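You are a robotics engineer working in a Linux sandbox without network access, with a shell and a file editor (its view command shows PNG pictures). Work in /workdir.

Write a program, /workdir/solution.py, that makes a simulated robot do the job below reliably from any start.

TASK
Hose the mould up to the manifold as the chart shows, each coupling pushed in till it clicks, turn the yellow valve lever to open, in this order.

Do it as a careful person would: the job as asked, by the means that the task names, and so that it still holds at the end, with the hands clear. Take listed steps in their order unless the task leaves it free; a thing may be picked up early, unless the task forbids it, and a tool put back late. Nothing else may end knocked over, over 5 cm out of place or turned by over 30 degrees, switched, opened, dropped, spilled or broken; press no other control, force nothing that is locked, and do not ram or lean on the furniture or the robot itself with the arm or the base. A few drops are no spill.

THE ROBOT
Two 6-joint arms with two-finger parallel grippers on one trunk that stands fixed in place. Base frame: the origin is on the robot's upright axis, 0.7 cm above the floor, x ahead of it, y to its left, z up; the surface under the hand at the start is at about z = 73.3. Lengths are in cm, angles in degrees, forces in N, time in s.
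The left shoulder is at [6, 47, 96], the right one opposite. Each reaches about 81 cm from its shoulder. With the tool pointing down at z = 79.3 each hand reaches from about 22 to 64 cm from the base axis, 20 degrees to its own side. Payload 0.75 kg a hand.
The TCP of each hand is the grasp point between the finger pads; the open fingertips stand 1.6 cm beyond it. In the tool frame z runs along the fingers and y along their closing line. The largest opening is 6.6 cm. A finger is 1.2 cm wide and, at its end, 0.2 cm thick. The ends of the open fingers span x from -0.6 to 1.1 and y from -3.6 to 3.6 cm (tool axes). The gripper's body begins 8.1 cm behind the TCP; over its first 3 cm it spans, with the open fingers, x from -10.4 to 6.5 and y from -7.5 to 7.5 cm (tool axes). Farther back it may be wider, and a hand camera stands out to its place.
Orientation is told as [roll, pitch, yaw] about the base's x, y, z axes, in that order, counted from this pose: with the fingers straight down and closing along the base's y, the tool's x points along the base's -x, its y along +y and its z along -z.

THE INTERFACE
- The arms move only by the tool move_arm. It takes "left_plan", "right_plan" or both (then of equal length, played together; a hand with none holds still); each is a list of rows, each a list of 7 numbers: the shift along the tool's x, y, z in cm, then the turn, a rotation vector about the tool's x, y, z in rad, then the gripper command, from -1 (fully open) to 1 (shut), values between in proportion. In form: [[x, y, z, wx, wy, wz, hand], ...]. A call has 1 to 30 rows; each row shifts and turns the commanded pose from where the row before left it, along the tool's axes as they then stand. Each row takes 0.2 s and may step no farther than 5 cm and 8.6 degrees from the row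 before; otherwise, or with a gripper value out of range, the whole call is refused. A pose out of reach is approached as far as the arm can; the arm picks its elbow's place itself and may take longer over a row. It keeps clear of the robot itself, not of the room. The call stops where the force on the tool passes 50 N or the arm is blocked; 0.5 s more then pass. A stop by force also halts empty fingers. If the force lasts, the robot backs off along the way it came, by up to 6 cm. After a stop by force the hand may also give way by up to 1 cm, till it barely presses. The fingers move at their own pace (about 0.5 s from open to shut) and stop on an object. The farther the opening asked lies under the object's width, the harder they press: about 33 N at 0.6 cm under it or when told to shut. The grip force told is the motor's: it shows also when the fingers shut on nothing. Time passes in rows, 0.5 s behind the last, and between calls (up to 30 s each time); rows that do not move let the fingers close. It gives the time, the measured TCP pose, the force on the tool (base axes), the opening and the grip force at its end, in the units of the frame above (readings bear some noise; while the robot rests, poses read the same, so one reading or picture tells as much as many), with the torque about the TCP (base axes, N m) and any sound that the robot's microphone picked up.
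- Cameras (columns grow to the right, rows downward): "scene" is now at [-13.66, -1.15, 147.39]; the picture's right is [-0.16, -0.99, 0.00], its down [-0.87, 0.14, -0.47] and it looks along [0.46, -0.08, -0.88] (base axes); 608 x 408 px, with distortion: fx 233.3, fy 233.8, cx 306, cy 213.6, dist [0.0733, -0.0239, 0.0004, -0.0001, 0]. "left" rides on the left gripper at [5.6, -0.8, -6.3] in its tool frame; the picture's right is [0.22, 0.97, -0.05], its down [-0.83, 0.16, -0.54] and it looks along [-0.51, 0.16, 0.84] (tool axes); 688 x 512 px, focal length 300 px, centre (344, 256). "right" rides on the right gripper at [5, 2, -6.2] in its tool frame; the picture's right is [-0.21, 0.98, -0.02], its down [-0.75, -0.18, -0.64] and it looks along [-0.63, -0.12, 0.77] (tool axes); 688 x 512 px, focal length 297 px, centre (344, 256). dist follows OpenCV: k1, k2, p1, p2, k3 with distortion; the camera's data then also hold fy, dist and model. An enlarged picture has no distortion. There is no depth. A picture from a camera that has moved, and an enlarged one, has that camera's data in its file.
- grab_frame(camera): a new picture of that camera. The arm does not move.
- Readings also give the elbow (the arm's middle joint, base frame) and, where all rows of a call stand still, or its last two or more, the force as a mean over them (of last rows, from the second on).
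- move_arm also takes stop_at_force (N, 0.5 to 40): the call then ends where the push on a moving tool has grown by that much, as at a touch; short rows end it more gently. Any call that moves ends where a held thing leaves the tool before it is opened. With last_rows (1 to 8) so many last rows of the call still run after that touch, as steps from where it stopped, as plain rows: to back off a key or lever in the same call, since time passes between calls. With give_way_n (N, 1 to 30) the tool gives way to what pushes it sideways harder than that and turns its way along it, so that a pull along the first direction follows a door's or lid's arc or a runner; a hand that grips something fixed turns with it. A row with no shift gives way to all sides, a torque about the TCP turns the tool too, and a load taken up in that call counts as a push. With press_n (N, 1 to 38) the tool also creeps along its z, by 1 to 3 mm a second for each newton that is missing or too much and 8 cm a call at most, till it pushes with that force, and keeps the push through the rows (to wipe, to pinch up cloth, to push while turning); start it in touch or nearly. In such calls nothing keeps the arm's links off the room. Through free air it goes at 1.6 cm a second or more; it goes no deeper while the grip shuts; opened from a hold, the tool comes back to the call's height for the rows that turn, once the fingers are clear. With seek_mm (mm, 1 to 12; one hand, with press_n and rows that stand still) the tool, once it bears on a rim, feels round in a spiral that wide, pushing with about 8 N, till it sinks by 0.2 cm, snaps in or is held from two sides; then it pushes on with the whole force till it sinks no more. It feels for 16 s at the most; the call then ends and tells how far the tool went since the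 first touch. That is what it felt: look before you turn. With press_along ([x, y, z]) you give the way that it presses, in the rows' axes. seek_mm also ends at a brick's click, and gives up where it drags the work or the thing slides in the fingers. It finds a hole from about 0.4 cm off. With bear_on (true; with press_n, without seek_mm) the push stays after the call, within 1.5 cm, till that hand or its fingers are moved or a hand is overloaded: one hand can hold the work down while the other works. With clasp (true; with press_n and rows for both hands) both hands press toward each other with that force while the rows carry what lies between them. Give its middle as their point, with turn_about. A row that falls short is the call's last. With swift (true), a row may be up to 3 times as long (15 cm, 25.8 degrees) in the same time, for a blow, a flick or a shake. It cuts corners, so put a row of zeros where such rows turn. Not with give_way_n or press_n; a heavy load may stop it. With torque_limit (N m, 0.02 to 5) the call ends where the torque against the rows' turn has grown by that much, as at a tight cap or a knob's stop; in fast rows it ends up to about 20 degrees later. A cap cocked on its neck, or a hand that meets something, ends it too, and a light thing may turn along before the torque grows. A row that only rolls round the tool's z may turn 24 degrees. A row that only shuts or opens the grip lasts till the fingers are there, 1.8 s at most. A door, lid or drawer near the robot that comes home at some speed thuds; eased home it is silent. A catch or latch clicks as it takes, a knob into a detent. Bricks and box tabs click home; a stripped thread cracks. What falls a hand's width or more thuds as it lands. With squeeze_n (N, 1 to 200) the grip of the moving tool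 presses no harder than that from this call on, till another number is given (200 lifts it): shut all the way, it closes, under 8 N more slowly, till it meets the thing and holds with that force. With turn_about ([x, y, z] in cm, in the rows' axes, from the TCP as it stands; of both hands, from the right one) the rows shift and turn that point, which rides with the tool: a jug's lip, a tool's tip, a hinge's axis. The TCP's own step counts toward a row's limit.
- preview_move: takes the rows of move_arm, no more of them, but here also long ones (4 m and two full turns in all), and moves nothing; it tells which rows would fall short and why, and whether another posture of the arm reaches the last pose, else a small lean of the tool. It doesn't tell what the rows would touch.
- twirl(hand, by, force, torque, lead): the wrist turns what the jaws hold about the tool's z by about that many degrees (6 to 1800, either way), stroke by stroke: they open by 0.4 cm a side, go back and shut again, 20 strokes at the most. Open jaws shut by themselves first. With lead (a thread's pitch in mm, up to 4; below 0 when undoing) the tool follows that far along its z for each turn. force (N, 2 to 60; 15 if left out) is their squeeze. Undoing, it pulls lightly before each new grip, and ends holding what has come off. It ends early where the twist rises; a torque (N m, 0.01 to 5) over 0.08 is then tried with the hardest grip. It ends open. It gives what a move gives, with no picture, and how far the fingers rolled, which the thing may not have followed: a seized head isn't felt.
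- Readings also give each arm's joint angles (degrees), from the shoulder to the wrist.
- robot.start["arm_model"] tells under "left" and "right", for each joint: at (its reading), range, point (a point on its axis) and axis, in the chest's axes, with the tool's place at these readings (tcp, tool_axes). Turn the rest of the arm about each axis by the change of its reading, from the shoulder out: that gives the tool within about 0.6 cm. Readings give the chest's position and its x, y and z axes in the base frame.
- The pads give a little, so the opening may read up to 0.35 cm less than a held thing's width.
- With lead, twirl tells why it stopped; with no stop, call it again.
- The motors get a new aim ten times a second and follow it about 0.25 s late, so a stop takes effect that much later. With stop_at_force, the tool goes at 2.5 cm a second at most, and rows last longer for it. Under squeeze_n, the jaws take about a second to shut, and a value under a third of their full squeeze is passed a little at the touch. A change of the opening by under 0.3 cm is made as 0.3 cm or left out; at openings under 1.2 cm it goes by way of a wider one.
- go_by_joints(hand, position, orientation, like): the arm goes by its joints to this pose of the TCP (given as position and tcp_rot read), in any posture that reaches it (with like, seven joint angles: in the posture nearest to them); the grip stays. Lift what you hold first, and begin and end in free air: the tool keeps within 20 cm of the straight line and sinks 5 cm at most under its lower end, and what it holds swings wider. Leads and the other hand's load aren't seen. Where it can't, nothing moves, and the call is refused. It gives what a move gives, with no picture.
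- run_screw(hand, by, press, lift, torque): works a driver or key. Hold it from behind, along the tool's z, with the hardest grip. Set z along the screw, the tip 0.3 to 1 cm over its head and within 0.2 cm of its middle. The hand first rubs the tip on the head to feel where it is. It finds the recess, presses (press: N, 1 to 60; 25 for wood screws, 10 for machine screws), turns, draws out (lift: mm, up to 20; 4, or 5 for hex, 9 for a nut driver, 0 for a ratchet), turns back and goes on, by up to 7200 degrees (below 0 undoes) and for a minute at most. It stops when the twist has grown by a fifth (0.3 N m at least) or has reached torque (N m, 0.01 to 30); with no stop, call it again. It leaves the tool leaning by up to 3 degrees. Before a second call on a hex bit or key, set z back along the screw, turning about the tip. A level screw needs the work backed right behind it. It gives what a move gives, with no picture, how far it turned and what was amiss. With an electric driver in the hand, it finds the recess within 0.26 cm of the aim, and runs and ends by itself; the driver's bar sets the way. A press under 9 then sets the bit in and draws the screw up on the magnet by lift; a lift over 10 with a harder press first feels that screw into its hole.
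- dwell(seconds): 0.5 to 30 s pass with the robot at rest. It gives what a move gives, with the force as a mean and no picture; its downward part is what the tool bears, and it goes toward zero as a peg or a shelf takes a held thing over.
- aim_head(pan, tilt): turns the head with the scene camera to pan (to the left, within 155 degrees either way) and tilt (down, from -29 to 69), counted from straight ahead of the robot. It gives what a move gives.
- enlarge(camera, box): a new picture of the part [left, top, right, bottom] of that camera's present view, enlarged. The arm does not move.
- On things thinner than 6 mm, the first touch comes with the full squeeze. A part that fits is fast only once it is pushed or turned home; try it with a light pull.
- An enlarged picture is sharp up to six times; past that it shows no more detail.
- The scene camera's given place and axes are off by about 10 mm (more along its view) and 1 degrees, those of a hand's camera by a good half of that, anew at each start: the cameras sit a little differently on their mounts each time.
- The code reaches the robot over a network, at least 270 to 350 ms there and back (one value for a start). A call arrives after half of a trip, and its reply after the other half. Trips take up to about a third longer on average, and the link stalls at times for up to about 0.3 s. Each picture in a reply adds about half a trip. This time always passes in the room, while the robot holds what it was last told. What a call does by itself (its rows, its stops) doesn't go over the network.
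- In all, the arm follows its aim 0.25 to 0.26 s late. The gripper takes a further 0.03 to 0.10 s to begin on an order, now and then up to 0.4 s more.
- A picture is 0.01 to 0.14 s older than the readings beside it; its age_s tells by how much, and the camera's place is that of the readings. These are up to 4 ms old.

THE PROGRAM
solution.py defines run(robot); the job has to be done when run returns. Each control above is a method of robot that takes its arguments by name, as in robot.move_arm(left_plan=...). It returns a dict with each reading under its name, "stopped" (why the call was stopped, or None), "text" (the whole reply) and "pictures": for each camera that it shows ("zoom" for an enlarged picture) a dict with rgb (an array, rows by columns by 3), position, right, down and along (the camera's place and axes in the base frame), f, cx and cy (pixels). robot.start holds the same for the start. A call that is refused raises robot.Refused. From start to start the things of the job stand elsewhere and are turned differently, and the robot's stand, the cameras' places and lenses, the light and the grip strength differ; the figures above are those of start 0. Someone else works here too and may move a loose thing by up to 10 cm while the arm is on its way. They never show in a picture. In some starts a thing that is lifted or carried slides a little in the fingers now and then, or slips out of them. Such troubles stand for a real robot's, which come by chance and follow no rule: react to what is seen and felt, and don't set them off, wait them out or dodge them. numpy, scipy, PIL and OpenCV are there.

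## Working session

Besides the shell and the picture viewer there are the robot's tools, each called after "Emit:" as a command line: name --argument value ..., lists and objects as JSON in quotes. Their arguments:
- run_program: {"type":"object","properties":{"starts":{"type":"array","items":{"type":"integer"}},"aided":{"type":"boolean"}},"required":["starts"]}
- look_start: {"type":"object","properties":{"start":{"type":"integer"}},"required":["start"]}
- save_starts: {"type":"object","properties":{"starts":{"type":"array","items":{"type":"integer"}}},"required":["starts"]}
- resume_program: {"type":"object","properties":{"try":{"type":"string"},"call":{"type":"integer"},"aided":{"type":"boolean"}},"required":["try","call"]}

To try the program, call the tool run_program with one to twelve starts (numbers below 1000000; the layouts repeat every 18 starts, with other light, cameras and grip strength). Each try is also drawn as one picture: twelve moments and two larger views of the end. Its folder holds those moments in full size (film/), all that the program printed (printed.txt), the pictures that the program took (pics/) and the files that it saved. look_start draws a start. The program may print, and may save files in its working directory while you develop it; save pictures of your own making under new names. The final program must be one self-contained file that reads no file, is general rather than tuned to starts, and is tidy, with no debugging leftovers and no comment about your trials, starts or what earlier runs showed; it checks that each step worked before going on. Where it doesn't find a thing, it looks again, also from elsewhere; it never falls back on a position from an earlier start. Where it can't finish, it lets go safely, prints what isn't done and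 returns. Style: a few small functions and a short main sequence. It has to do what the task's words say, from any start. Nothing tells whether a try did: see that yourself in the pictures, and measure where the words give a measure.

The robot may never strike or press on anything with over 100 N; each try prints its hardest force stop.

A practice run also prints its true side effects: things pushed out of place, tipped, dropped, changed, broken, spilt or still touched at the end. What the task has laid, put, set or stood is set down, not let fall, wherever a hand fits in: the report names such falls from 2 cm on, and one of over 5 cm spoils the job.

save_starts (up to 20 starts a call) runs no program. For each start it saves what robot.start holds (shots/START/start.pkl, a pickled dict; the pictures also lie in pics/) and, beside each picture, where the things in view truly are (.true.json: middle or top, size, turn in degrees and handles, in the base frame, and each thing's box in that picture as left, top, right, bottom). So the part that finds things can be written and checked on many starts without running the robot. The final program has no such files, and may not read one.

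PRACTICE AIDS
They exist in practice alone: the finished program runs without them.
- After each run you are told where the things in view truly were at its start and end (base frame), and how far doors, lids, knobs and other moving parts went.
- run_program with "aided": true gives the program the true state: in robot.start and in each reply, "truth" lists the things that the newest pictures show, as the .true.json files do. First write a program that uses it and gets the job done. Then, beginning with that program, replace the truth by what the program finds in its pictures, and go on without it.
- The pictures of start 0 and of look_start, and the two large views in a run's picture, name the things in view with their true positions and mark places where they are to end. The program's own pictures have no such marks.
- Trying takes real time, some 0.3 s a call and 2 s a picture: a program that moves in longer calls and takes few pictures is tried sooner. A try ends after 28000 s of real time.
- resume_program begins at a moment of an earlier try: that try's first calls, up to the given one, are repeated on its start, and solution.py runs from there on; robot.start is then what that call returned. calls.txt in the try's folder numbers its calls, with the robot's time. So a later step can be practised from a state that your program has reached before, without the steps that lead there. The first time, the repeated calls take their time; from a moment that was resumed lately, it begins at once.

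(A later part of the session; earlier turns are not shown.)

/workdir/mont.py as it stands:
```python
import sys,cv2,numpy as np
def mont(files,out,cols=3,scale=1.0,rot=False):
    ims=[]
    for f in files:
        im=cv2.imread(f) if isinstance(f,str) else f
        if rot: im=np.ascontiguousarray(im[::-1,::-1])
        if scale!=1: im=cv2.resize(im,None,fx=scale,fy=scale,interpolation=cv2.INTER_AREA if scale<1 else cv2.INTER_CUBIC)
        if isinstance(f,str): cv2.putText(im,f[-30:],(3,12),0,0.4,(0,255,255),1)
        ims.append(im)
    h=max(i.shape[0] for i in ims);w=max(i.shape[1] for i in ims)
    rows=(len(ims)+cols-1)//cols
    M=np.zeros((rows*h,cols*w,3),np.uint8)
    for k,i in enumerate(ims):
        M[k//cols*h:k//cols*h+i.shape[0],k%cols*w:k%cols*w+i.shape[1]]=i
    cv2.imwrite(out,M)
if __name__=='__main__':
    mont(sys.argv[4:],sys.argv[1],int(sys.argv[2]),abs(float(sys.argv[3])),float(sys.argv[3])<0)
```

```bash
cd /workdir && cat src/h_work.py src/z_main.py
```

```text
# ---------------------------------------------------------------- finding the couplings

def head_views(bench):
    middle = np.mean([place(bench.port(name), (-10, 0, -PORT_HEIGHT)) for name in PORTS], axis=0)
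    right, left = (45, -32, middle[2]), (45, 28, middle[2])
    for point, width in (middle, 66), (right, 62), (left, 62), (middle, 40):
        yield bench.look(point, width)


def hand_views(bench):
    for x, y in product((32, 44), (-10, 10, -30, 30)):
        arm = bench.arms[y < 0]
        arm.jaws = OPEN
        with suppress(Stopped):
            arm.move(frame((x, y, bench.top() + 22), pitch=20), rest=2)
        view = arm.look()
        arm.go_home()
        yield view


def loose_ends(bench, colour, views):
    """The couplings of that hose that are not plugged in."""
    ports = [name for name in bench.chart[colour] if name in bench.plugged]
    known = [place(bench.port(name), (-COLLAR, 0, 0)) for name in ports]
    ends = []
    for view in views:
        for end in find_couplings(view, colour, bench.top() + SLEEVE_RADIUS, 1):
            ray = unit(end[:3, 3] - view.pose[:3, 3])
            if all(norm(np.cross(ray, point - end[:3, 3])) > 1.7 for point in known):
                known.append(end[:3, 3])
                ends.append(end)
        if len(known) >= 2:
            break
    note('ends', colour, *ends, *truths(colour))  #DEV
    return ends[:2 - len(ports)]


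def see_block(bench, block, point):
    """The head's view of that point of a block, the block's pose in it and how well it fits."""
    pose = bench.blocks[block]
    view = bench.look(place(pose, point), 30)
    seen, hits = fit(view, pose, SHAPES[block].outline, 0.6, (0.5, 0.5, 0.2, 0.1, 0.1, 1))
    note('block', block, inv(pose) @ seen, hits.mean())  #DEV
    return view, seen, hits.mean()


def inspect(bench):
    """See where the blocks stand and what is in their ports. Gives the unlatched couplings."""
    unlatched = {}
    for block, pose in bench.blocks.items():
        view, seen, score = see_block(bench, block, (-1, 0, 0))
        if score < 0.17:
            moved = find_block_anywhere(bench, bench.look(pose[:3, 3], 70), block)
            bench.blocks[block] = pose if moved is None else raised(moved, (pose - moved)[2, 3])
            continue
        for name in (name for name in PORTS if PORTS[name][0] == block):
            port = seen @ inv(pose) @ bench.port(name)
            bare = fit(view, port, ring(0), 0.1, [0.01] * 6)[1].mean() > 0.5
            view.hide(place(port, (0.5, 0, 0) + grid((0.8, 0.8), (0.7, 0.7), (0.6, 0.6))))
            guesses = [port @ frame((-COLLAR - out, 0, 0)) for out in (0, 0.6)]
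            score, end = fit_coupling(view, bench.colour(name), guesses, 0.3,
                                      (1, 0.2, 0.03, 0.1, 1, 3))
            note('in', name, score, inv(port) @ end @ frame((TIP, 0, 0)))  #DEV
            if bare or (score >= 0.3 and (inv(port) @ end)[0, 3] < -COLLAR - 0.35):
                if name in bench.plugged: note('LOST', name)  #DEV
                bench.plugged.discard(name)
            if score >= 0.38 and name not in bench.plugged:
                unlatched[name] = bench.port(name) @ inv(port) @ end
    return unlatched


def trace_hoses(bench):
    """Points along each hose, which sinks from the ports that hold it toward the bench."""
    def hanging(pixels, free):
        height = np.interp(free, [2, 18], [PORT_HEIGHT, 2.5 * len(anchors) - 2])
        return view.on_level(pixels, bench.top() + height[:, None])

    view = bench.look((40, bench.blocks["manifold"][1, 3] - 13, bench.top()), 100)
    for name, boxes in SOLIDS.items():
        for low, high in boxes:
            corners = list(product(*zip(np.subtract(low, 0.7), np.add(high, 0.7))))
            view.hide(place(bench.blocks[name], corners))
    wide = int(2.5 * view.scale(BENCH_MIDDLE))
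    for colour in bench.chart:
        mask = (look_map(view, colour, 0.8) > 0.55) & (view.hidden == 0)
        mask &= ~ndimage.binary_opening(mask, np.ones((wide, wide)))
        pixels, anchors = np.argwhere(mask)[:, ::-1], bench.anchors(colour)
        points = view.on_level(pixels, bench.top() + 0.5)
        for _ in range(2 * len(anchors)):
            points = hanging(pixels, distance(points, anchors))
        start = anchors[0] if anchors else (30, 0, bench.top())
        points = middle_line(points, start, bridge=5 if colour == "black" else 9)
        if len(anchors) == 1:
            along = SPACING * np.arange(len(points)) - 3
            points = hanging(view.project(points), np.maximum(along, distance(points, anchors)))
        note('hose', colour, len(points))  #DEV
        if len(anchors) == 2:
            points = np.r_[np.linspace(anchors[0], points[0], 8), points,
                           np.linspace(points[-1], anchors[1], 8)]
            points = np.linspace(points, points[::-1], 8)[:4].reshape(-1, 3)
        bench.hoses[colour] = points


def guesses_around(view, colour, end):
    """Where a coupling that the head camera saw at `end` may lie in a hand's view."""
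    for step in sorted(grid((0.7, 0.7), (0.6, 0.6), (0, 1)), key=norm):
        yield end @ frame(step)
    for lift in (0, 1.8, 3.6):
        for pose in find_couplings(view, colour, end[2, 3] + lift, 4):
            if norm(pose[:3, 3] - end[:3, 3]) < 5 and pose[:3, 0] @ end[:3, 0] > 0.7:
                yield pose


def refit(view, colour, guesses, reach, slack):
    score, pose = fit_coupling(view, colour, guesses, reach, slack)
    note('refit', score)  #DEV
    if score < 0.3:
        raise Failed(f"the {colour} coupling is not where it was seen")
    return pose


# ---------------------------------------------------------------- picking up and laying down

def withdraw(bench, arm):
    """Let go, draw the fingers off and take the hand away; open wider where they stick."""
    joints = arm.angles()
    for width in (4, 5, OPEN, OPEN):
        joints[1] -= SLACK[1]
        with suppress(Stopped):
            if arm.jaws < width:
                arm.grip(width)
        with suppress(Stopped):
            clear = arm.pose_at(joints) @ frame((0, 0, 3))
            arm.move(arm.pose_at(joints), clear, step=0.8, rest=0)
            arm.move(raised(clear, max(0, bench.top() + 22 - clear[2, 3])), step=2, rest=0)
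            return arm.go_home()
    raise Failed(f"the {arm.side} hand is caught")


def clear_hands(bench):
    for arm in bench.arms:
        if arm.aim is not arm.home:
            withdraw(bench, arm)


def hover(bench, arm, pose, width):
    arm.jaws, arm.lead, arm.sounds = width, np.zeros(6), []
    arm.move(raised(pose, max(0, bench.top() + 20 - pose[2, 3])), pose, rest=2)


def pick(bench, arm, colour, end, grip, slack=(1.5, 1.5, 1.5, 0.1, 10, 10)):
    """Take a coupling by its sleeve, looking again at each stage of the way down."""
    def above(height, along=0):
        lift = max(0, bench.top() + SLEEVE_RADIUS - 0.2 - end[2, 3])
        level = raised(pointing(end[:3, 3], end[:3, 0]), lift)
        aside = sidestep(bench, colour, level)
        return level @ frame((along, aside, 0)) @ inv(grip) @ frame((0, 0, height))

    hover(bench, arm, above(9, -1.5), 5)
    view = arm.look()
    end = refit(view, colour, guesses_around(view, colour, end), 0.5, slack)
    for height in (5.5, 2.8):
        note('pick', end)  #DEV
        arm.ease(above(height), learn=1)
        end = refit(arm.look(), colour, [end], 0.7, slack)
    arm.grip(STRADDLE)
    for attempt in range(5):
        miss = arm.ease(above(0), learn=0.5)
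        note('down', end, miss, arm['wrist_force'])  #DEV
        if np.all(abs(miss[:3]) < np.add((0.4, 0.5, 0.4), 0.07 * attempt)):
            arm.grip(0)
            break
        resistance = norm(arm["wrist_force"])
        arm.ease(above(1.5 if resistance < 15 else 2.8))
        if resistance > 30:
            break
    note('opening', arm['opening'])  #DEV
    if not 1.4 < arm["opening"] < 1.9:
        raise Failed(f"the {colour} coupling was not gripped")


def carry(bench, arm, colour, goal):
    arm.move(*route(bench, arm, colour, goal), goal, step=2, rest=2)
    if arm["opening"] < 1.4:
        raise Failed("the coupling slipped out of the fingers")


def lay_down(bench, arm, colour, spot, grip):
    goal = raised(spot, max(0, bench.top() + SLEEVE_RADIUS - spot[2, 3])) @ inv(grip)
    carry(bench, arm, colour, raised(goal, 4))
    arm.lead = np.zeros(6)
    arm.ease(raised(goal, 2), learn=1)
    arm.ease(raised(goal, 0.7))
    note('laid', inv(goal) @ arm.pose(), arm['wrist_force'])  #DEV


# ---------------------------------------------------------------- plugging in

def sight(bench, arm, name, grip, reach):
    """Measure the held coupling and its port in one picture. Gives the grip."""
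    block = PORTS[name][0]
    held = arm.pose() @ frame(grip[:3, 3] * (1, 0, 1), pitch=np.degrees(-np.arcsin(grip[2, 0])))
    view = arm.look(place(held, (1.5, 0, 0)), 12)
    guesses = (held @ frame((x, 0, z), pitch=pitch)
               for pitch, z, x in product((0, -12, 12), (0, -0.4, 0.4), (0, -0.6, 0.6)))
    held = refit(view, bench.colour(name), guesses, reach, (1.5, 0.1, 1.5, 0.1, 10, 1))
    pose, hits = fit(view, bench.blocks[block], SHAPES[block].outline, reach,
                     (reach, reach, reach, 0.3, 0.3, 0.3))
    note('sight', inv(arm.pose()) @ held, pose, hits.sum())  #DEV
    if hits.sum() >= 20:
        bench.blocks[block] = pose
    elif reach > 0.5 and hits.sum() < 10:
        raise Failed(f"port {name} is not where it was seen")
    return inv(arm.pose()) @ held


def tip_in(bench, arm, name, grip):
    """The place of the held coupling's tip in its port's frame."""
    return place(inv(bench.port(name)) @ arm.pose() @ grip, (TIP, 0, 0))


def run_up(bench, arm, name, roll, grip, depth, learn=0.0):
    """Run the tip to that depth, from so far back that all joints slide on the way."""
    start, mouth, goal = (at_port(bench, name, roll, grip, x)
                          for x in (-lane(bench, name)[0], 0, depth))
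    slack = SLACK * np.sign(arm.joints(mouth) - arm.joints(start))
    arm.move(arm.pose_at(arm.joints(start @ twist(arm.lead)) - slack), step=1.2, rest=0)
    arm.ease(start, goal, learn=learn)
    note('run', depth, inv(bench.port(name)) @ arm.pose() @ grip @ frame((TIP, 0, 0)), arm['wrist_force'])  #DEV


def run_in(bench, arm, name, roll, grip, drift):
    """Run the tip into the bore, aiming against its drift, and nudge it. Tells if it went in.

    The arm is stiff only outward from its shoulder: across that, a deep run slides off.
    """
    port = bench.port(name)
    outward = unit((port[:3, 3] - arm.shoulder) * FLAT) @ port[:3, 0]
    drifted = grip @ frame(place(frame(roll=-roll), drift))
    run_up(bench, arm, name, roll, drifted, np.clip(1.8 * outward ** 2, 0.2, 0.9))
    if norm(tip_in(bench, arm, name, grip)[1:]) < 0.25:
        arm.press(arm.pose(), port[:3, 3], 5 * port[:3, 0])
    depth, *aside = tip_in(bench, arm, name, grip)
    note('nudge', depth, *aside)  #DEV
    return depth > 0.33 + 0.4 * norm(aside)


def enter(bench, arm, name, grip):
    """Rehearse the run-up till it is true, then run the tip into the bore. Gives the grip."""
    roll = best_roll(bench, arm, grip, name)[1]
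    behind, beside = arm.mount[:2, 3]
    aside = beside * max(0.5, 1.5 * abs(beside / behind))  # to see the port between the fingers
    carry(bench, arm, bench.colour(name),
          at_port(bench, name, roll, grip, -lane(bench, name)[0], aside))
    grip = sight(bench, arm, name, grip, 0.6)
    arm.lead, drift = np.zeros(6), np.zeros(3)
    for attempt in range(14):
        if comfort(bench, arm, at_port(bench, name, roll, grip, 0)) < -0.2:
            raise Failed("the coupling has slid in the fingers")
        run_up(bench, arm, name, roll, grip, -0.6 if attempt else -1, max(1 / (1 + attempt), 0.4))
        grip = sight(bench, arm, name, grip, 0.25)
        if attempt and norm(tip_in(bench, arm, name, grip)[1:]) < 0.22:
            if run_in(bench, arm, name, roll, grip, drift):
                return grip
            drift = np.clip(tip_in(bench, arm, name, grip) * (0, 0.4, 0.3), -0.14, 0.14)
    raise Failed(f"the coupling does not go into port {name}")


def push_home(bench, arm, name, grip):
    """Push along the bore, ever harder and then with a wiggle, till it clicks; ease off.

    A coupling that has only been drawn back within its latch goes home without a new click.
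    """
    port = bench.port(name)
    start, entered = inv(port) @ arm.pose(), tip_in(bench, arm, name, grip)[0]
    for force, wiggle in zip(range(8, 73, 4), [0] * 6 + [1.5, -1.5] * 6):
        advance = frame((tip_in(bench, arm, name, grip)[0] - entered, 0, 0), wiggle)
        with suppress(Stopped):
            arm.press(port @ advance @ start, port[:3, 3], force * port[:3, 0])
        note('push', force, inv(port) @ arm.pose() @ grip @ frame((TIP, 0, 0)), arm['wrist_force'])  #DEV
        tip = tip_in(bench, arm, name, grip)
        astray = norm(tip - (1.1, 0, 0)) > 1 or (force >= 20 and tip[0] < min(0.68, entered + 0.3))
        if "snap" in arm.sounds or astray or arm.reply["stopped"] or norm(arm["wrist_force"]) > 45:
            break
    with suppress(Stopped):
        arm.move(arm.pose(), step=1)
    if "snap" in arm.sounds:
        bench.clicks[name] = force
    elif force <= bench.clicks.get(name, np.inf):
        raise Failed(f"the coupling did not click in port {name}")
    bench.plugged.add(name)


def plug(bench, name, end):
    """Bring a loose end to its port; lay it back where that fails."""
    _, arm, grip = best_way(bench, plugging_ways(bench, name), end)
    bench.clicks.pop(name, None)
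    pick(bench, arm, bench.colour(name), end, grip)
    try:
        grip = enter(bench, arm, name, grip)
        push_home(bench, arm, name, grip)
    except Failed:
        back = max(0, tip_in(bench, arm, name, grip)[0] + 1.4)
        with suppress(Stopped):
            arm.move(arm.pose() @ grip @ frame((-back, 0, 0)) @ inv(grip), step=0.6)
        if arm["opening"] > 0.5 and tip_in(bench, arm, name, grip)[0] < 0:
            lay_down(bench, arm, bench.colour(name), end, grip)
        raise


def push_again(bench, name, end):
    """Take a new grip on a coupling that sticks in its port unlatched."""
    _, arm, grip = max(plugging_ways(bench, name), key=itemgetter(0))
    grip = grip @ frame(roll=-best_roll(bench, arm, grip, name)[1])
    pick(bench, arm, bench.colour(name), end, grip, slack=(0.5, 0.5, 0.3, 0.1, 0.5, 0.5))
    push_home(bench, arm, name, grip)


def shift(bench, name, end):
    """Move the end that is meant for that port to a better spot on the bench."""
    (_, arm, grip), spot = free_spot(bench, name, end)
    note('SHIFT', bench.colour(name), name, arm.side, grip, end, spot)  #DEV
    pick(bench, arm, bench.colour(name), end, grip)
    lay_down(bench, arm, bench.colour(name), spot, grip)


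def tug(bench, name, end):
    """Draw an end that the fingers can't get at into the open, by its hose."""
    (_, arm, grip), hold, goal = best_tug(bench, bench.colour(name), end[:3, 3])
    note('SHIFT', bench.colour(name), 'TUG', arm.side, grip, end, hold, goal)  #DEV
    bench.tugged.append(goal[:3, 3])
    hover(bench, arm, hold @ inv(grip) @ frame((0, 0, 9)), 4)
    arm.feel(hold @ inv(grip) @ frame((0, 0, 4)), learn=1)
    arm.feel(hold @ inv(grip))
    arm.grip(0)
    note('opening', arm['opening'])  #DEV
    for pose in raised(hold, 1.5), raised(goal, 1.2):
        arm.feel(pose @ inv(grip))


def bystander(bench, name):
    """The port of a half-plugged hose whose free end is about to be covered, else this port."""
    return next((other for other in PORTS
                 if other not in bench.plugged and bench.anchors(bench.colour(other))
                 and room_later(bench, other, bench.hoses[bench.colour(other)][-1]) < 1), name)


def next_step(bench, name, past):
    """The step that leads on toward that port after these past ones, with its port and end."""
    def drawbacks(end):
        return (best_way(bench, carrying_ways(bench), end).comfort < 0.05,
                room_at(bench, colour, end[:3, 3], above=1.5) < 1.3 - 0.5 * past.count(tug),
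                best_way(bench, ways, end).comfort < 0.05,
                norm(end[:3, 3] - place(bench.port(port), (-12, 0, 0))))

    trace_hoses(bench)
    port = name if len(past) > 2 or bench.anchors(bench.colour(name)) else bystander(bench, name)
    colour, ways = bench.colour(port), plugging_ways(bench, port)
    ends = (loose_ends(bench, colour, head_views(bench))
            or loose_ends(bench, colour, hand_views(bench) if len(past) % 4 == 2 else []))
    if not ends:
        return tug, port, frame(bench.hoses[colour][-1])
    end = sorted(ends, key=drawbacks)[past.count(Failed) // 3 % len(ends)]
    unreachable, covered, too_far, _ = drawbacks(end)
    way = best_way(bench, ways, end)  #DEV
    note('PLAN', colour, port, way.arm and way.arm.side, way.comfort, way.grip, drawbacks(end))  #DEV
    if unreachable or covered or past[-2:] == [Failed] * 2:
        return tug, port, end
    return shift if too_far or port != name else plug, port, end


def hose_up(bench, patience=8):
    """Look, take a step toward the first empty port, and so on; come back to a stubborn one."""
    past = {name: [] for name in plugging_order(bench) if servable(bench, name)}
    while True:
        snapshot(bench)  #DEV
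        unlatched = inspect(bench)
        waiting = [name for name in past if name not in bench.plugged]
        name = min(waiting, key=lambda name: len(past[name]) // patience, default=None)
        if name is None or len(past[name]) == 2 * patience:
            break
        step, port, end = push_again, name, unlatched.get(name)
        try:
            if end is None:
                step, port, end = next_step(bench, name, past[name])
            step(bench, port, end)
        except Failed as why:
            print(f"Port {port}: {why}.")
            note('FAILED', str(why)[:60])  #DEV
            step = tug if step is tug else Failed
        past[name].append(step)
        clear_hands(bench)
    if len(bench.plugged) < len(PORTS):
        raise Failed("the valve has to stay shut while a port is empty")


# ---------------------------------------------------------------- the valve

PIVOT = frame((2.7, -3.2, 4.7))  # of the lever, on the manifold; open, the lever points along x
FINGERTIP = np.array([0, 0, -1.4])


def lever_angle(bench):
    """How far the lever is from open."""
    view, manifold, _ = see_block(bench, "manifold", PIVOT[:3, 3])
    pivot = manifold @ PIVOT
    spots = [(point, "brass", 1 / 9) for point in (5, 0, 0) + grid((1.5, 1.5), (0.5, 0.5), (0, 1))]
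    maps = {"brass": look_map(view, "brass", 0.3 * view.scale(pivot[:3, 3]))}
    score, lever = search(view, spots, maps, pivot[None, :3, 3], heading(pivot) + np.arange(-9, 99))
    note('lever', score, heading(inv(pivot) @ lever))  #DEV
    if score < 0.6:
        raise Failed("the lever was not found")
    return heading(inv(pivot) @ lever)


def push_lever(bench, arm, angle, firm):
    """Lead the shut fingers round behind the lever to its stop, pushing harder where they lag."""
    def behind(angle):
        tip = place(pivot @ frame(yaw=angle), (6.3, 0, -0.9))
        return frame(tip, 0, -42, heading(pointing(tip, tip - arm.shoulder))) @ frame(-FINGERTIP)

    pivot = bench.blocks["manifold"] @ PIVOT
    arm.jaws, arm.lead, force = 0, np.zeros(6), 0
    angle += 18
    arm.move(raised(behind(angle + 25), 10), raised(behind(angle + 25), 1.5), rest=0)
    arm.ease(raised(behind(angle + 10), 1), learn=1)
    arm.ease(behind(angle), learn=0.5)
    for _ in range(60):
        stride = np.clip(angle / 2 - 3, 2, 5)
        goal, onward = behind(angle - stride), -(pivot @ frame(yaw=angle))[:3, 1]
        arm.press(goal, place(goal, FINGERTIP), force * onward, step=0.2)
        tip = place(inv(pivot) @ arm.pose(), FINGERTIP)
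        gain = angle - heading(pointing(tip, tip))
        note('turn', angle - gain, force, norm(tip[:2]), tip[2], arm['wrist_force'])  #DEV
        angle, force = angle - gain, max(force + 0.7 * stride - gain, 0)
        at_stop = angle < 3 or norm(arm["wrist_force"]) > (firm if angle < 10 else 47)
        if at_stop or force > 50 or norm(tip) > 8.5:
            break
    arm.ease(behind(angle + 15))


def open_valve(bench):
    arm = bench.arms[0]
    for attempt in range(8):
        angle = lever_angle(bench)
        if angle < (1.5 if attempt < 4 else 3.5):
            return
        with suppress(Stopped):
            push_lever(bench, arm, angle, 38 if angle > 10 else 43)
        with suppress(Stopped):
            arm.move(arm.pose() @ frame((0, 0, 4)), step=1)
        withdraw(bench, arm)
    raise Failed("the lever does not turn")


# ---------------------------------------------------------------- the job

def run(robot):
    bench = Bench(robot)
    try:
        survey(bench)
        hose_up(bench)
        open_valve(bench)
    except (Failed, robot.Refused) as why:
        with suppress(Failed, robot.Refused):
            clear_hands(bench)
        undone = [f"port {name}" for name in PORTS if name not in bench.plugged] + ["the valve"]
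        print(f"Stopped: {why}. Not done: {', '.join(undone)}.")
```

```bash
cd /workdir && cat src/e_arm.py src/f_bench.py
```

```text
# ---------------------------------------------------------------- the arms

OPEN = 6.6
BODY = 18.5  # the robot's own front
# Corners of the hand's rail and bracket, and of its camera in the camera's frame.
PALM = [*product((-2.8, 2.8), (-7.5, -5, -2, 2, 5, 7.5), [8.1]),
        *product((6.5, 10.4), (-2.2, 2.2), [9.6])]
CAMERA = list(product((-1, 1), (-1, 1), (-2, 0)))
JOINT_RANGES = np.array([[-120, -40, 18, -85, 10, -168], [120, 78.5, 152, 85, 120, 168]])
STIFFNESS = np.array([7000, 30000, 30000, 7500, 15000, 1000])  # of the joints, N cm a radian
SLACK = np.radians([0.4, 2.2, 1.4, 0.8, 1.2, 0.8])  # what a joint's command loses in turning back
MOST_LAG = np.radians(6.7)  # a joint that lags much more counts as blocked


def about_y(angle):
    c, s = np.cos(angle), np.sin(angle)
    return np.array([[c, 0, s], [0, 1, 0], [-s, 0, c]])


def about_z(angle):
    c, s = np.cos(angle), np.sin(angle)
    return np.array([[c, -s, 0], [s, c, 0], [0, 0, 1]])


class Arm:
    """One arm. Its hand's frame lies at the TCP: x away from the camera, z up the fingers."""

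    def __init__(self, robot, side):
        self.robot, self.side, self.reply = robot, side, robot.start
        model = robot.start["arm_model"][side]
        points = np.array(model["point"])
        self.shoulder = points[1] + robot.start["chest position"]
        self.links = norm(np.diff([points[1], points[3], points[5], model["tcp"]], axis=0), axis=1)
        self.home = frame((27, np.sign(self.shoulder[1]) * 52, 108))
        self.offsets = np.zeros(6)  # true joint angles less the motors' angles
        self.aim, self.jaws = self.pose(), OPEN
        self.given_mount = inv(self.aim) @ View(robot.start["pictures"][side]).pose
        self.mount = self.given_mount
        self.lead = np.zeros(6)  # how far the command has to run ahead of the hand
        self.sounds = []

    def __getitem__(self, reading):
        return self.reply[f"{self.side}_{reading}"]

    def angles(self):
        return self.joints(frame(self["position"], *self["tcp_rot"])) + self.offsets

    def pose(self):
        return self.pose_at(self.angles())

    def joints(self, pose):
        """The joint angles for that pose, or for the nearest one that the arm stretches to."""
        upper, fore, hand = self.links
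        wrist = pose[:3, 3] + hand * pose[:3, 2] - self.shoulder
        bend = (wrist @ wrist - upper ** 2 - fore ** 2) / (2 * upper * fore)
        elbow = np.arccos(np.clip(bend, -1, np.cos(np.radians(JOINT_RANGES[0, 2] - 1))))
        shoulder = np.arccos(unit(wrist)[2]) - np.angle(upper + fore * np.exp(1j * elbow))
        waist = np.arctan2(wrist[1], wrist[0])
        rest = (about_z(waist) @ about_y(shoulder + elbow)).T @ pose[:3, :3] * [-1, 1, -1]
        way = np.copysign(1, rest[0, 2])
        return np.array([waist, shoulder, elbow, np.arctan2(way * rest[1, 2], way * rest[0, 2]),
                         way * np.arccos(rest[2, 2]),
                         np.arctan2(way * rest[2, 1], -way * rest[2, 0])])

    def pose_at(self, joints):
        upper = about_z(joints[0]) @ about_y(joints[1])
        fore = upper @ about_y(joints[2])
        hand = fore @ about_z(joints[3]) @ about_y(joints[4]) @ about_z(joints[5])
        pose = np.eye(4)
        pose[:3, :3] = hand * [-1, 1, -1]
        pose[:3, 3] = self.shoulder + self.links @ [upper[:, 2], fore[:, 2], hand[:, 2]]
        return pose

    def spare(self, pose):
        """Degrees left before a joint leaves its useful range; below 0 out of reach."""
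        return np.min((np.degrees(self.joints(pose)) - JOINT_RANGES) * [[1], [-1]])

    def corners(self, width):
        """Points on the outside of the hand at that opening, in the hand's frame."""
        fingers = finger(width, 1, range(8)) + finger(width, -1, range(8))
        return np.r_[fingers, PALM, place(self.mount, CAMERA)]

    def within_reach(self, pose):
        ahead = max(0, BODY - place(pose, self.corners(0))[:, 0].min())
        return self.pose_at(self.joints(frame((ahead, 0, 0)) @ pose))

    def path(self, start, goal, count):
        """Poses along the straight line, turned as the joints would turn them."""
        poses = [self.pose_at(joints)
                 for joints in np.linspace(self.joints(start), self.joints(goal), count + 1)]
        for pose, position in zip(poses, np.linspace(start[:3, 3], goal[:3, 3], count + 1)):
            pose[:3, 3] = position
        return [start, *map(self.within_reach, poses[1:])]

    def move(self, *poses, step=3.0, rest=1, **guard):
        """Lead the commanded pose through these poses, by so many cm a row."""
        rows = []
        for pose in poses:
            pose = self.pose_at(self.joints(pose) - self.offsets)
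            sizes = norm(steps(self.path(self.aim, pose, 8)).reshape(-1, 2, 3), axis=2) * [8, 190]
            path = self.path(self.aim, pose, int(sizes.max() / step) + 1)
            rows += list(steps(path))
            self.aim = path[-1]
        rows = [[*map(float, row * np.tile([-1, 1, -1], 2)), float(1 - 2 * self.jaws / OPEN)]
                for row in rows + [np.zeros(6)] * rest]
        for i in range(0, len(rows), 30):
            self.reply = self.robot.move_arm(**{f"{self.side}_plan": rows[i:i + 30]}, **guard)
            if self.reply.get("heard"):
                self.sounds.append(self.reply["heard"])
                note('heard', self.reply["heard"])  #DEV
            self.check_arrival()

    def check_arrival(self):
        if self.reply["stopped"] or "out of reach" in self.reply["text"]:
            note('STOP', [v for k, v in self.reply.items() if k == 'stopped' or 'reach' in k])  #DEV
            self.aim = frame(self["position"], *self["tcp_rot"])
            raise Stopped(f"the {self.side} arm was stopped")

    def swing(self, pose):
        """Go by the joints. This also sets the commanded pose anew."""
        self.reply = self.robot.go_by_joints(
            hand=self.side, position=pose[:3, 3].tolist(),
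            orientation=Rotation.from_matrix(pose[:3, :3]).as_euler("xyz", degrees=True).tolist(),
            like=np.degrees(np.insert(self.joints(pose), 2, 0)).tolist())
        self.aim = pose
        self.check_arrival()

    def go_home(self):
        """Leave the head camera's view."""
        try:
            self.swing(self.home)
        except self.robot.Refused:
            self.move(self.home)
            self.swing(self.home)

    def ease(self, *poses, learn=0.0, **guard):
        """Glide through near poses, and learn that share of the miss at the last. Gives the miss.

        The joints stick and jump in small moves, but trail an even move always alike.
        """
        self.move(*(pose @ twist(self.lead) for pose in poses), step=0.6, **guard)
        miss = untwist(inv(poses[-1]) @ self.pose())
        self.lead = self.lead - learn * miss
        return miss

    def feel(self, pose, learn=0.0):
        """Glide to that pose, unless something resists."""
        push = unit((self.pose() - pose)[:3, 3]) @ self["wrist_force"]
        return self.ease(pose, learn=learn, stop_at_force=float(np.clip(28 - push, 18, 40)))

    def press(self, pose, point, force, step=0.6):
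        """Command the joints so far past `pose` that the hand exerts that force at `point`."""
        joints = self.joints(pose @ twist(self.lead))
        local = place(inv(self.pose_at(joints)), point)
        levers = [(place(self.pose_at(joints + d), local) - point) * 1e4 for d in 1e-4 * np.eye(6)]
        ahead = joints + levers @ force / STIFFNESS - self.angles()
        self.move(self.pose_at(self.angles() + ahead.clip(-MOST_LAG, MOST_LAG)), step=step)

    def grip(self, width):
        self.jaws = width
        self.move()

    def look(self, point=None, width=None):
        """The camera's view, or its enlarged view of so many cm around a point."""
        camera = self.pose() @ self.mount
        view = take_view(self.robot, self.side, camera, point, width)
        view.pose = camera
        for side in (-1, 1):
            if self.jaws or side * self.mount[1, 3] > self["opening"] / 2:
                view.hide(place(self.pose(), finger(self["opening"], side, (0, 5))))
        return view


def take_view(robot, name, camera=None, point=None, width=None):
    if point is None:
        return View(robot.grab_frame(camera=name)["pictures"][name])
    lens = View(robot.start["pictures"][name])
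    lens.pose = camera
    half = lens.size / 2 * np.clip(width * lens.scale(point) / lens.size[0], 1 / 6, 0.95)
    middle = np.clip(lens.project(point), half, lens.size - half)
    box = [int(edge) for edge in np.r_[middle - half, middle + half]]
    return View(robot.enlarge(camera=name, box=box)["pictures"]["zoom"])


# ---------------------------------------------------------------- the bench

class Bench:
    """What is known of the work, in one frame that both arms and the head camera share."""

    def __init__(self, robot):
        self.robot = robot
        self.arms = [Arm(robot, "left"), Arm(robot, "right")]
        self.blocks, self.hoses, self.chart, self.plugged = {}, {}, None, set()
        self.clicks = {}  # the push at which the coupling that is now in each port has clicked
        self.tugged = []  # the places that hoses have been drawn to
        self.head, self.head_fix = None, np.eye(4)

    def aim_head(self, pan, tilt):
        self.robot.aim_head(pan=pan, tilt=tilt)
        self.head = take_view(self.robot, "scene").pose

    def look(self, point, width):
        camera = self.head @ self.head_fix
        view = take_view(self.robot, "scene", camera, np.asarray(point, float), width)
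        view.pose = camera
        return view

    def port(self, name):
        block, y = PORTS[name]
        return self.blocks[block] @ frame((0, y, 0))

    def colour(self, name):
        return next(colour for colour, names in self.chart.items() if name in names)

    def anchors(self, colour):
        """Where that hose leaves the ports that it is plugged into."""
        return [place(self.port(name), EXIT) for name in self.chart[colour] if name in self.plugged]

    def top(self):
        return self.blocks["manifold"][2, 3] - PORT_HEIGHT


def first_found(what, attempts):
    for found in attempts:
        if found is not None:
            return found
    raise Failed(f"{what} was not found")


def find_block_anywhere(bench, view, name):
    """Look closely at the likeliest places of a block in this view of the head camera."""
    places = BENCH_MIDDLE + grid((28, 0.7), (45, 0.7), (0, 1))
    for _ in range(3):
        guess = coarse_pose(view, SHAPES[name], places, range(-115, 116, 5), grain=0.6)
        pose = find_block(bench.look(guess[:3, 3], 40), name, guess, 1, 1)
        if pose is not None:
            view.hide(place(pose, [spot[0] for spot in SHAPES[name].spots]))
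            return pose
        places = places[norm(places - guess[:3, 3], axis=1) > 4]
    return None


def overviews(bench):
    for pan, tilt, y, width in ((-4, 52, 5, 125), (15, 45, 25, 90), (-10, 48, -10, 90),
                                (0, 50, 0, 150)):
        bench.aim_head(pan, tilt)
        yield bench.look(BENCH_MIDDLE + (3, y, 0), width)


def finger_views(arm):
    for yaw in (0, 25, -25, 50, -50):
        arm.move(frame((32, arm.home[1, 3] * 0.55, 100), yaw=yaw), rest=2)
        view = take_view(arm.robot, arm.side)
        view.pose = arm.given_mount
        yield view


def viewpoints(arm, block, count):
    """Widely different poses, well above the work, from which the hand sees a block's ports."""
    poses = []
    for yaw, tilt, roll, far in product((0, -20, 20, -40, 40), (32, 22, 0), (0, -20, 20), (27, 34)):
        down = np.radians(tilt + 42 if tilt else 40)
        lens = arm.mount[:3, 3] * (1, 0 if tilt else -2, 1)
        target = lens + far * np.array([np.cos(down), 0, -np.sin(down)])
        pose = frame(block[:3, 3], roll, -tilt, heading(block) + yaw) @ frame(-target)
        if arm.spare(pose) > 5 and pose[2, 3] > block[2, 3] + 10 and 28 < pose[0, 3] < 56:
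            poses.append(pose)
    chosen = poses[:1]
    while 0 < len(chosen) < min(count, len(poses)):
        chosen.append(max(poses, key=lambda p: min(norm(p[:3, :3] - q[:3, :3]) for q in chosen)))
    return sorted(chosen, key=heading)


def solve_offsets(bench, sightings):
    """Fit the arms' joint offsets and the blocks' level poses to what the hands have seen."""
    seen = dict(bench.blocks)

    def misfit(x):
        for arm, offsets in zip(bench.arms, x[:12].reshape(2, 6)):
            arm.offsets = np.radians(offsets)
        for (name, pose), step in zip(seen.items(), x[12:].reshape(2, 4)):
            bench.blocks[name] = frame(pose[:3, 3] + step[:3], yaw=heading(pose) + step[3])
        errors = [untwist(inv(bench.blocks[name]) @ arm.pose_at(angles + arm.offsets) @ relative)
                  for arm, angles, name, relative in sightings]
        misfit.e = np.array(errors)  #DEV
        return np.r_[np.ravel(errors / np.repeat([0.12, 0.01], 3)),
                     x / np.r_[[0.7, 0.7, 0.7, 3, 3, 3] * 2, [5] * 8]]

    misfit(least_squares(misfit, np.zeros(20), loss="soft_l1", f_scale=2).x)
    note('calib', len(sightings), np.sqrt((misfit.e**2).mean(0))*[1,1,1,57,57,57], *[np.degrees(a.offsets) for a in bench.arms], *bench.blocks.values())  #DEV
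    return seen


def align_head(bench, view, seen):
    """Correct the head camera's pose so that it sees the blocks where the hands do."""
    def pixels(blocks):
        points = [place(blocks[name], SHAPES[name].outline.points[::9]) for name in seen]
        return view.project(np.concatenate(points)).ravel()

    def misfit(step):
        view.pose = bench.head @ twist(step)
        return np.r_[(pixels(bench.blocks) - wanted) / 0.5, step / np.repeat([1.5, 0.015], 3)]

    view.pose = bench.head
    wanted = pixels(seen)
    bench.head_fix = twist(least_squares(misfit, np.zeros(6)).x)
    note('head', bench.head_fix)  #DEV


def survey(bench):
    """Read the chart, find the blocks, and calibrate cameras and arms on them."""
    for arm in bench.arms:
        arm.mount = first_found("a finger", map(find_camera_mount, finger_views(arm)))
        arm.go_home()
    for view in overviews(bench):
        bench.chart = read_chart(view) or bench.chart
        bench.blocks = {name: find_block_anywhere(bench, view, name) for name in SOLIDS}
        if all(found is not None for found in (bench.chart, *bench.blocks.values())):
            break
    else:
        raise Failed("the chart, the mould or the manifold was not found")
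    sightings = []
    for arm in bench.arms:
        for name, block in bench.blocks.items():
            for pose in viewpoints(arm, block, 4):
                arm.move(pose, rest=3)
                found = find_block(arm.look(block[:3, 3], 36), name, block, 5, 8)
                note('sight', arm.side, name, arm.pose(), found)  #DEV
                if found is not None:
                    sightings.append((arm, arm.angles(), name, inv(arm.pose()) @ found))
        arm.move(raised(arm.pose(), 8), rest=0)
        arm.go_home()
        if sum(sighting[0] is arm for sighting in sightings) < 2:
            raise Failed(f"the {arm.side} hand does not see the ports")
    align_head(bench, view, solve_offsets(bench, sightings))
```

```bash
cd /workdir && cat src/a_geom.py src/c_models.py && cat build.sh final.sh m1.py && cat su.py | head -60
```

```text
"""Hose the mould up to the manifold as the chart shows, then open the valve.

Lengths are in cm, poses are 4x4 matrices. A block's frame lies in the middle of its
row of ports, with x into the ports and z up. A coupling's frame lies in the middle
of its sleeve, with x toward its tip.
"""
from collections import namedtuple
from contextlib import suppress
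from functools import partial
from itertools import combinations, product
from operator import itemgetter

import cv2
import numpy as np
from numpy.linalg import inv, norm
from scipy import ndimage
from scipy.optimize import least_squares
from scipy.sparse.csgraph import dijkstra
from scipy.spatial import KDTree
from scipy.spatial.transform import Rotation


class Failed(Exception):
    """A step did not work."""


class Stopped(Failed):
    """A move ended early."""


# ---------------------------------------------------------------- geometry

FLAT = np.array([1, 1, 0])


def frame(position=(0, 0, 0), roll=0, pitch=0, yaw=0):
    pose = np.eye(4)
    pose[:3, :3] = Rotation.from_euler("xyz", [roll, pitch, yaw], degrees=True).as_matrix()
    pose[:3, 3] = position
    return pose


def twist(step):
    """The pose made of a shift and a rotation vector."""
    pose = np.eye(4)
    pose[:3, :3] = cv2.Rodrigues(np.asarray(step[3:], float))[0]
    pose[:3, 3] = step[:3]
    return pose


def untwist(pose):
    return np.r_[pose[:3, 3], Rotation.from_matrix(pose[:3, :3]).as_rotvec()]


def steps(poses):
    return np.array([untwist(inv(before) @ after) for before, after in zip(poses, poses[1:])])


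def place(pose, points):
    return np.asarray(points, float) @ pose[:3, :3].T + pose[:3, 3]


def raised(pose, height):
    return frame((0, 0, height)) @ pose


def unit(vectors):
    return vectors / (norm(vectors, axis=-1, keepdims=True) + 1e-9)


def distance(points, others):
    """How far each point is from the nearest of the others."""
    return KDTree(np.reshape(others, (-1, 3))).query(points)[0]


def heading(pose):
    return np.degrees(np.arctan2(pose[1, 0], pose[0, 0]))


def pointing(position, axis):
    """The frame at `position` with x along `axis` and y level."""
    x, y, z = unit(np.asarray(axis, float))
    return frame(position, 0, -np.degrees(np.arcsin(z)), np.degrees(np.arctan2(y, x)))


# ---------------------------------------------------------------- shapes of the things

PORT_HEIGHT = 5.5
SLEEVE_RADIUS = 0.9
SLEEVE = list(product((-0.6, 0, 0.6), (-0.55, 0, 0.55), [0]))
COLLAR, TIP = 1.73, 2.99
EXIT = (-3.93, 0, 0)  # where the hose leaves a plugged coupling, in the port's frame
LONGEST_HOSE = 43
NARROWEST_LOOP = 15  # an end that is laid down nearer to its hose's port springs away
# Cylinders (from, to, radius, colour): tip, collar, sleeve, ferrule and hose.
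COUPLING = [(COLLAR, TIP, 0.41, "brass"), (1.24, COLLAR, 0.805, "brass"),
            (-1.24, 1.24, SLEEVE_RADIUS, None), (-2.2, -1.24, 0.6, "white"),
            (-4.2, -2.2, 0.45, "white")]
# Left to right, as on the chart: the block of each port and its y there.
PORTS = {"RETURN": ("manifold", 3.2), "FLOW": ("manifold", -3.2), "1": ("mould", 8.4),
         "2": ("mould", 2.8), "3": ("mould", -2.8), "4": ("mould", -8.4)}
# Each block as boxes between two corners: body, valve stem and shut lever; body and top plate.
SOLIDS = {"manifold": [((0, -6.2, -6), (5.5, 6.2, 2.3)), ((1.9, -4, 0), (3.5, 0, 4.2)),
                       ((2, -1.1, 0), (3.4, 4.5, 5.3))],
          "mould": [((0, -11.5, -6), (14, 11.5, 2.1)), ((2.8, -13, -6), (15, 13, 4.7))]}

# Spots are (point, look, weight) and serve the coarse search; the outline serves the fit.
Shape = namedtuple("Shape", "spots outline")


def ring(y):
    return join([circle((0, y, 0), 1.048, "brass"), circle((0, y, 0), 0.753, "brass", -1),
                 circle((0, y, 0), 0.478, "black")])


def mould_shape():
    spots, edges = [((8.5, 0, 5.1), "light", -0.5)], []
    for y in (PORTS[name][1] for name in "1234"):
        spots += [((1.44, y, 2.04), "light", 1), ((0, y, -2.8), "light", 1), ((0, y, 0), "ring", 1)]
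        edges += [ring(y), rectangle((0, y, -2.8), (2.02, 1.83), "white"),
                  rectangle((1.44, y, 2.04), (1.84, 2.02), "white", (0, 1))]
    spots += [((1.44, y, 2.04), "light", -1) for y in (-5.6, 0, 5.6)]
    for radius, weight in ((1.9, 0.4), (4.2, -0.4)):
        disc = circle((8.5, 0, 5.1), radius, "white", axes=(0, 1), count=6)
        spots += [(point, "light", weight) for point in disc.points]
    return Shape(spots, join(edges))


def manifold_shape():
    spots, edges = [((2.7, y, 4.6), "brass", 1.5) for y in (0.7, 2, 3.3)], []
    spots += [((2.7, -3.2, 3), "ring", 1), ((1, 3.8, 2.1), "light", 1)]
    for y, colour in ((3.2, "red"), (-3.2, "blue")):
        spots += [((0, y + side, -2.8), colour, 1) for side in (-1.7, 0, 1.7)]
        spots += [((0, y, 0), "ring", 1)]
        edges += [ring(y), rectangle((0, y, -2.81), (5.4, 1.61), colour)]
    return Shape(spots, join(edges))


def finger(width, side, ups):
    """Corners of a finger at that opening, so many cm up from its tip, in the hand's frame."""
    return [(x, side * (width / 2 + y), up - 1.4) for up in ups
            for x in (-0.95 - 0.21 * up, 0.07 + 0.35 * up)
            for y in (0.1 * up - 0.01, 0.22 + min(0.43 * up, 2.6))]


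def fingers_shape():
    """The ends of the wide open fingers, in the hand's frame."""
    edges = []
    for side in (-1, 1):
        front, back = (0.05, 3.29 * side, -1.37), (-0.93, 3.29 * side, -1.37)
        edges += [line(front, (1.1, 3.575 * side, 1.63), (1, 0, 0), "black", 15),
                  line(back, front, (0, 0, -1), "black", 9),
                  line((-0.93, 3.49 * side, -1.37), (-1.34, 4.35 * side, 0.63), (-1, 0, 0),
                       "black", 15)]
    edges = join(edges)
    spots = [(point - 0.25 * sign * out, "dark", sign) for sign in (-1, 1)
             for point, out in zip(edges.points[::3], edges.outward[::3])]
    return Shape(spots, edges)


SHAPES = {"mould": mould_shape(), "manifold": manifold_shape(), "fingers": fingers_shape()}


def entry(eye, points, part):
    """How far on the way from `eye` to each point a part is met (1 at the point)."""
    start, end, radius, _ = part
    way = points - eye
    a = np.sum(way[:, 1:] ** 2, axis=1) + 1e-9
    b = way[:, 1:] @ eye[1:]
    root = b * b - a * (eye[1:] @ eye[1:] - radius ** 2)
    ends = np.sort((np.array([start, end]) - eye[0]) / (way[:, :1] + 1e-9))
    first = np.maximum((-b - np.sqrt(abs(root))) / a, ends[:, 0])
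    last = np.minimum((-b + np.sqrt(abs(root))) / a, ends[:, 1])
    return np.where((root > 0) & (first < last), first, np.inf)


def coupling_outline(colour, eye):
    """The edges of a coupling that show from `eye`."""
    parts = [(*part[:3], part[3] or colour) for part in COUPLING]
    seen = []
    for part in parts[:-2]:
        start, end, radius, shade = part
        edges = []
        for side in (-1, 1):
            turn = np.arctan2(eye[2], eye[1]) + side * np.arccos(min(radius / norm(eye[1:]), 1))
            out = np.array([0, np.cos(turn), np.sin(turn)])
            edges.append(line(radius * out + (start, 0, 0), radius * out + (end, 0, 0), out, shade,
                              3 + int(4 * (end - start))))
            x = end if side > 0 else start
            rim = circle((x, 0, 0), radius, shade, count=24)
            near = rim.outward @ eye > radius
            rim.outward[near] = (side, 0, 0)
            edges.append([field[near != (side * (eye[0] - x) > 0)] for field in rim])
        edges = join(edges)
        clear = np.ones(len(edges.points), bool)
        for other in parts:
            if other is not part:
                met = entry(eye, edges.points + 0.03 * edges.outward, other)
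                clear &= np.isinf(met) if other[3] == shade else met > 0.99
        seen.append([field[clear] for field in edges])
    return join(seen)
#!/bin/bash
cat src/[a-y]_*.py $1 devwrap.py > solution.py
if [ -n "$2" ]; then echo "_STATE='$(base64 -w0 $2)'" >> solution.py; fi
python -c "import ast;ast.parse(open('solution.py').read())"
#!/bin/bash
cat src/[a-z]_*.py | grep -v '#DEV' > solution.py
python -c "import ast;ast.parse(open('solution.py').read())"; awk 'length>100{print FILENAME": "FNR": long"}' solution.py; wc -l solution.py


def run(robot):
    bench = restored(robot)
    try:
        if bench is None:
            bench = Bench(robot); survey(bench)
        hose_up(bench)
        snapshot(bench)
        open_valve(bench)
    except Failed as why: print(why)
    bench.look((48,-5,75),70)
# su.py run... : the steps of each run; details only where something stands out
from dev import *
np.set_printoptions(precision=1)
for k in sys.argv[1:]:
  for run in sorted(glob.glob(f'/workdir/runs/{int(k.split(".")[0]):03d}_'+('start'+k.split('.')[1] if '.' in k else '*'))):
    N=pickle.load(open(run+'/notes.pkl','rb')); S=[i for i,n in enumerate(N) if n[1]=='SNAP']; out=[]
    for a,b in zip(S,S[1:]+[len(N)]):
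        G={}
        for n in N[a:b]: G.setdefault(n[1],[]).append(n[2:])
        if 'SHIFT' in G: x=G['SHIFT'][0]; s=('TUG' if x[1]=='TUG' else 'shift')+f' {x[0]} {x[2][0]}'; g=x[3]
        elif 'PLAN' in G: x=G['PLAN'][0]; s=f'{x[1][:3]} {x[2][0]}{x[3]:.1f}'; g=x[4]
        elif 'lever' in G: s='lever '+str([round(x[1]) for x in G['lever']]); g=None
        elif 'FAILED' in G or 'push' in G: s='?'; g=None
        else: continue
        s=f'@{N[a][0]} {s}'+(f' t{six(g)[4]:.0f}' if g is not None else '')
        if len(G.get('down',[]))>2: s+=f" dn{len(G['down'])} {G['down'][-1][1][:3]}"
        if 'opening' in G and not 1.6<G['opening'][0][0]<1.72: s+=f" op{G['opening'][0][0]}"
        if 'sight' in G and min(x[2] for x in G['sight'])<32: s+=f" h{min(x[2] for x in G['sight'])}"
        if len(G.get('run',[]))>5: R=[x for x in G['run'] if x[0]>0]; s+=f" runs{len(G['run'])}/{len(R)}"
        if 'push' in G: s+=f" F{G['push'][-1][0]}"
        if 'LOST' in G: s+=' LOST'+G['LOST'][0][0]
        if 'STOP' in G: s+=' STOP'*len(G['STOP'])
        if 'FAILED' in G: s+=' FAIL '+G['FAILED'][0][0][-24:]
        out.append(' '.join(s.split()))
    print(run[14:],' | '.join(out))
```

```bash
cd /workdir && ls runs | tail -20 && cat dev.py | head -80 && cat devwrap.py && cat ns.py && python su.py 87 88 89
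```

```text
085_start480
085_start484
085_start498
085_start516
085_start534
086_start342
086_start343
086_start344
086_start345
086_start346
086_start347
086_start348
086_start349
086_start350
086_start351
086_start352
086_start353
087_start346
088_start346
089_start346
import glob,json,pickle,sys,os
for f in sorted(glob.glob('/workdir/src/[a-y]_*.py')): exec(compile(open(f).read(),f,'exec'))
from mont import mont
np.set_printoptions(precision=2,suppress=True,linewidth=200)
def loadpic(f):
    d=json.load(open(f[:-4]+'.json')); d['rgb']=cv2.imread(f)[...,::-1]; return d
def load(f): return View(loadpic(f))
def six(T): return np.r_[T[:3,3],Rotation.from_matrix(T[:3,:3]).as_euler('xyz',degrees=True)]
def draw(v,items,s=1,crop=None):
    im=np.clip(v.rgb[...,::-1],0,255).astype(np.uint8); im=cv2.resize(im,None,fx=s,fy=s,interpolation=cv2.INTER_CUBIC); allp=[]
    for T,o,h in items:
        if callable(o): o=o(place(inv(T),v.pose[:3,3]))
        P=(v.project(place(T,o.points))+.5)*s-.5; allp.append(P)
        if h is None or len(h)!=len(P): h=np.ones(len(P),bool)
        for p,k in zip(P,h):
            if abs(p).max()<1e4: cv2.circle(im,tuple(int(x) for x in np.round(p*8)),8,(0,255,0) if k else (255,0,255),-1,cv2.LINE_AA,3)
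    if crop:
        c=np.concatenate(allp).mean(0); im=cv2.getRectSubPix(im,crop,tuple(float(x) for x in np.clip(c.round(),0,np.array(im.shape[1::-1])-1)))
    return im
def logpics(run):
    L=[l for l in pickle.load(open(run+'/log.pkl','rb')) if l[1]=='pic']
    F=[f for f in sorted(glob.glob(run+'/pics/*.png')) if '/000_' not in f]
    assert len(L)==len(F)
    return [(f,l[0],l[3]) for f,l in zip(F,L)]
def read(l,h): return frame(l[h+'_position'],*l[h+'_tcp_rot'])
def note(*a):
    if VERB: print(*[six(x) if getattr(x,'shape',0)==(4,4) else x for x in a])
VERB=False
def truths(c): return []
def runpath(n): return glob.glob(f'/workdir/runs/{int(str(n).split(".")[0]):03d}_'+('start'+str(n).split('.')[1] if '.' in str(n) else '*'))[0]
def bench_of(run,n=0):
    fs=sorted(glob.glob(run+'/state*.pkl'),key=lambda f:int(f.split('state')[-1][:-4])); f=([x for x in fs if int(x.split('state')[-1][:-4])<=n] or fs[:1])[-1]
    B,A,P,_=pickle.load(open(f,'rb'))
    class R: start=pickle.load(open('/workdir/shots/0/start.pkl','rb'))
    b=Bench(R); vars(b).update(B)
    for a,d in zip(b.arms,A): vars(a).update(d)
    return b
def views(run):
    """{call number: (camera, file, log entry)}"""
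    L=[l for l in pickle.load(open(run+'/log.pkl','rb')) if l[1]=='pic']
    F=sorted((f for f in glob.glob(run+'/pics/*.png')),key=lambda f:int(os.path.basename(f).split('_')[0]))[-len(L):]
    return {l[3]['n']:(l[0],f,l[3]) for f,l in zip(F,L)}
def view_at(run,n,V=None):
    cam,f,r=(V or views(run))[n]; b=bench_of(run,n); v=load(f); a=None
    if cam=='scene': v.pose=b.head@b.head_fix
    else: a=b.arms[cam=='right']; a.reply=r; v.pose=a.pose()@a.mount; [v.hide(place(a.pose(),finger(a['opening'],s,(0,5)))) for s in(-1,1) if a['opening']>2 or s*a.mount[1,3]>a['opening']/2]
    return v,b,a,r


import pickle as _pk
class _Spy:
    def __init__(s,r): s._r=r; s.start=r.start; s.Refused=r.Refused; s.log=[]; s.last=r.start; s.n=0; s.truth=r.start.get('truth')
    def __getattr__(s,name):
        f=getattr(s._r,name)
        def g(**k):
            r=f(**k); s.n+=1
            slim=lambda d:{a:b for a,b in d.items() if a not in('pictures','arm_model')}
            if 'time' in r: s.last=r
            if r.get('pictures'): s.truth=r.get('truth'); s.log.append((k['camera'],'pic',k,{**slim(s.last),'truth':s.truth,'n':s.n}))
            else: s.log.append((name,'call',k,{**slim(r),'n':s.n}))
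            return r
        return g
_run=run
def run(robot):
    global SPY
    SPY=_Spy(robot); np.set_printoptions(precision=2,suppress=True,linewidth=200)
    try: _run(SPY)
    finally:
        _pk.dump(SPY.log,open('log.pkl','wb')); _pk.dump(_notes,open('notes.pkl','wb'))
        open('notes.txt','w').write('\n'.join(' '.join(' '.join(str(six(x) if getattr(x,'shape',0)==(4,4) else round(x,2) if isinstance(x,float) else x).split()) for x in n) for n in _notes)+'\n')
_notes=[]
def six(T): return np.r_[T[:3,3],Rotation.from_matrix(T[:3,:3]).as_euler('xyz',degrees=True)]
def note(*a): _notes.append((SPY.n,*a))
def truths(colour): return [(t['centre'],t['yaw']+90,t.get('tilt')) for t in SPY.truth or [] if t['name']==colour+' coupling']
def snapshot(b):
    keep=lambda o:{k:v for k,v in vars(o).items() if k not in('robot','reply','arms')}
    _pk.dump((keep(b),[keep(a) for a in b.arms],{k:{**{x:y for x,y in p.items() if x!='rgb'},'shape':np.shape(p['rgb'])} for k,p in SPY.start['pictures'].items()},SPY.n),open(f'state{SPY.n}.pkl','wb')); note('SNAP')
def restored(robot):
    if '_STATE' not in globals(): return None
    import base64
    B,A,P,SPY.n=_pk.loads(base64.b64decode(_STATE)); robot.start={**robot.start,'pictures':{k:{**p,'rgb':np.zeros(p['shape'],np.uint8)} for k,p in P.items()}}
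    b=Bench(robot); vars(b).update(B)
    for a,d in zip(b.arms,A): vars(a).update(d)
    return b
# nt.py run [from to] : notes
from dev import *
run=runpath(sys.argv[1])
a,b=(int(sys.argv[2]),int(sys.argv[3])) if len(sys.argv)>3 else (0,1e9)
keys=sys.argv[4].split(',') if len(sys.argv)>4 else None
for n in pickle.load(open(run+'/notes.pkl','rb')):
    if a<=n[0]<=b and (keys is None or n[1] in keys): print(' '.join(' '.join(str(six(x) if getattr(x,'shape',0)==(4,4) else round(x,2) if isinstance(x,float) else x).split()) for x in n)[:220])
087_start346 @47 3 r0.2 t22 F28 | @84 2 r1.0 t16 op1.73 F24 | @118 RET r0.5 t16 h31 F24 | @152 FLO r0.8 t10 F28 | @187 1 r1.0 t16 F24 | @221 TUG red r t-2 op0.61 | @235 TUG red r t-2 op0.65 | @249 TUG red r t-2 op0.58 | @263 4 r1.0 t10 F28 | @300 lever [89, 0]
088_start346 @263 4 r1.0 t10 STOP FAIL he right arm was stopped | @285 4 r1.0 t10 STOP FAIL he right arm was stopped
089_start346 
```

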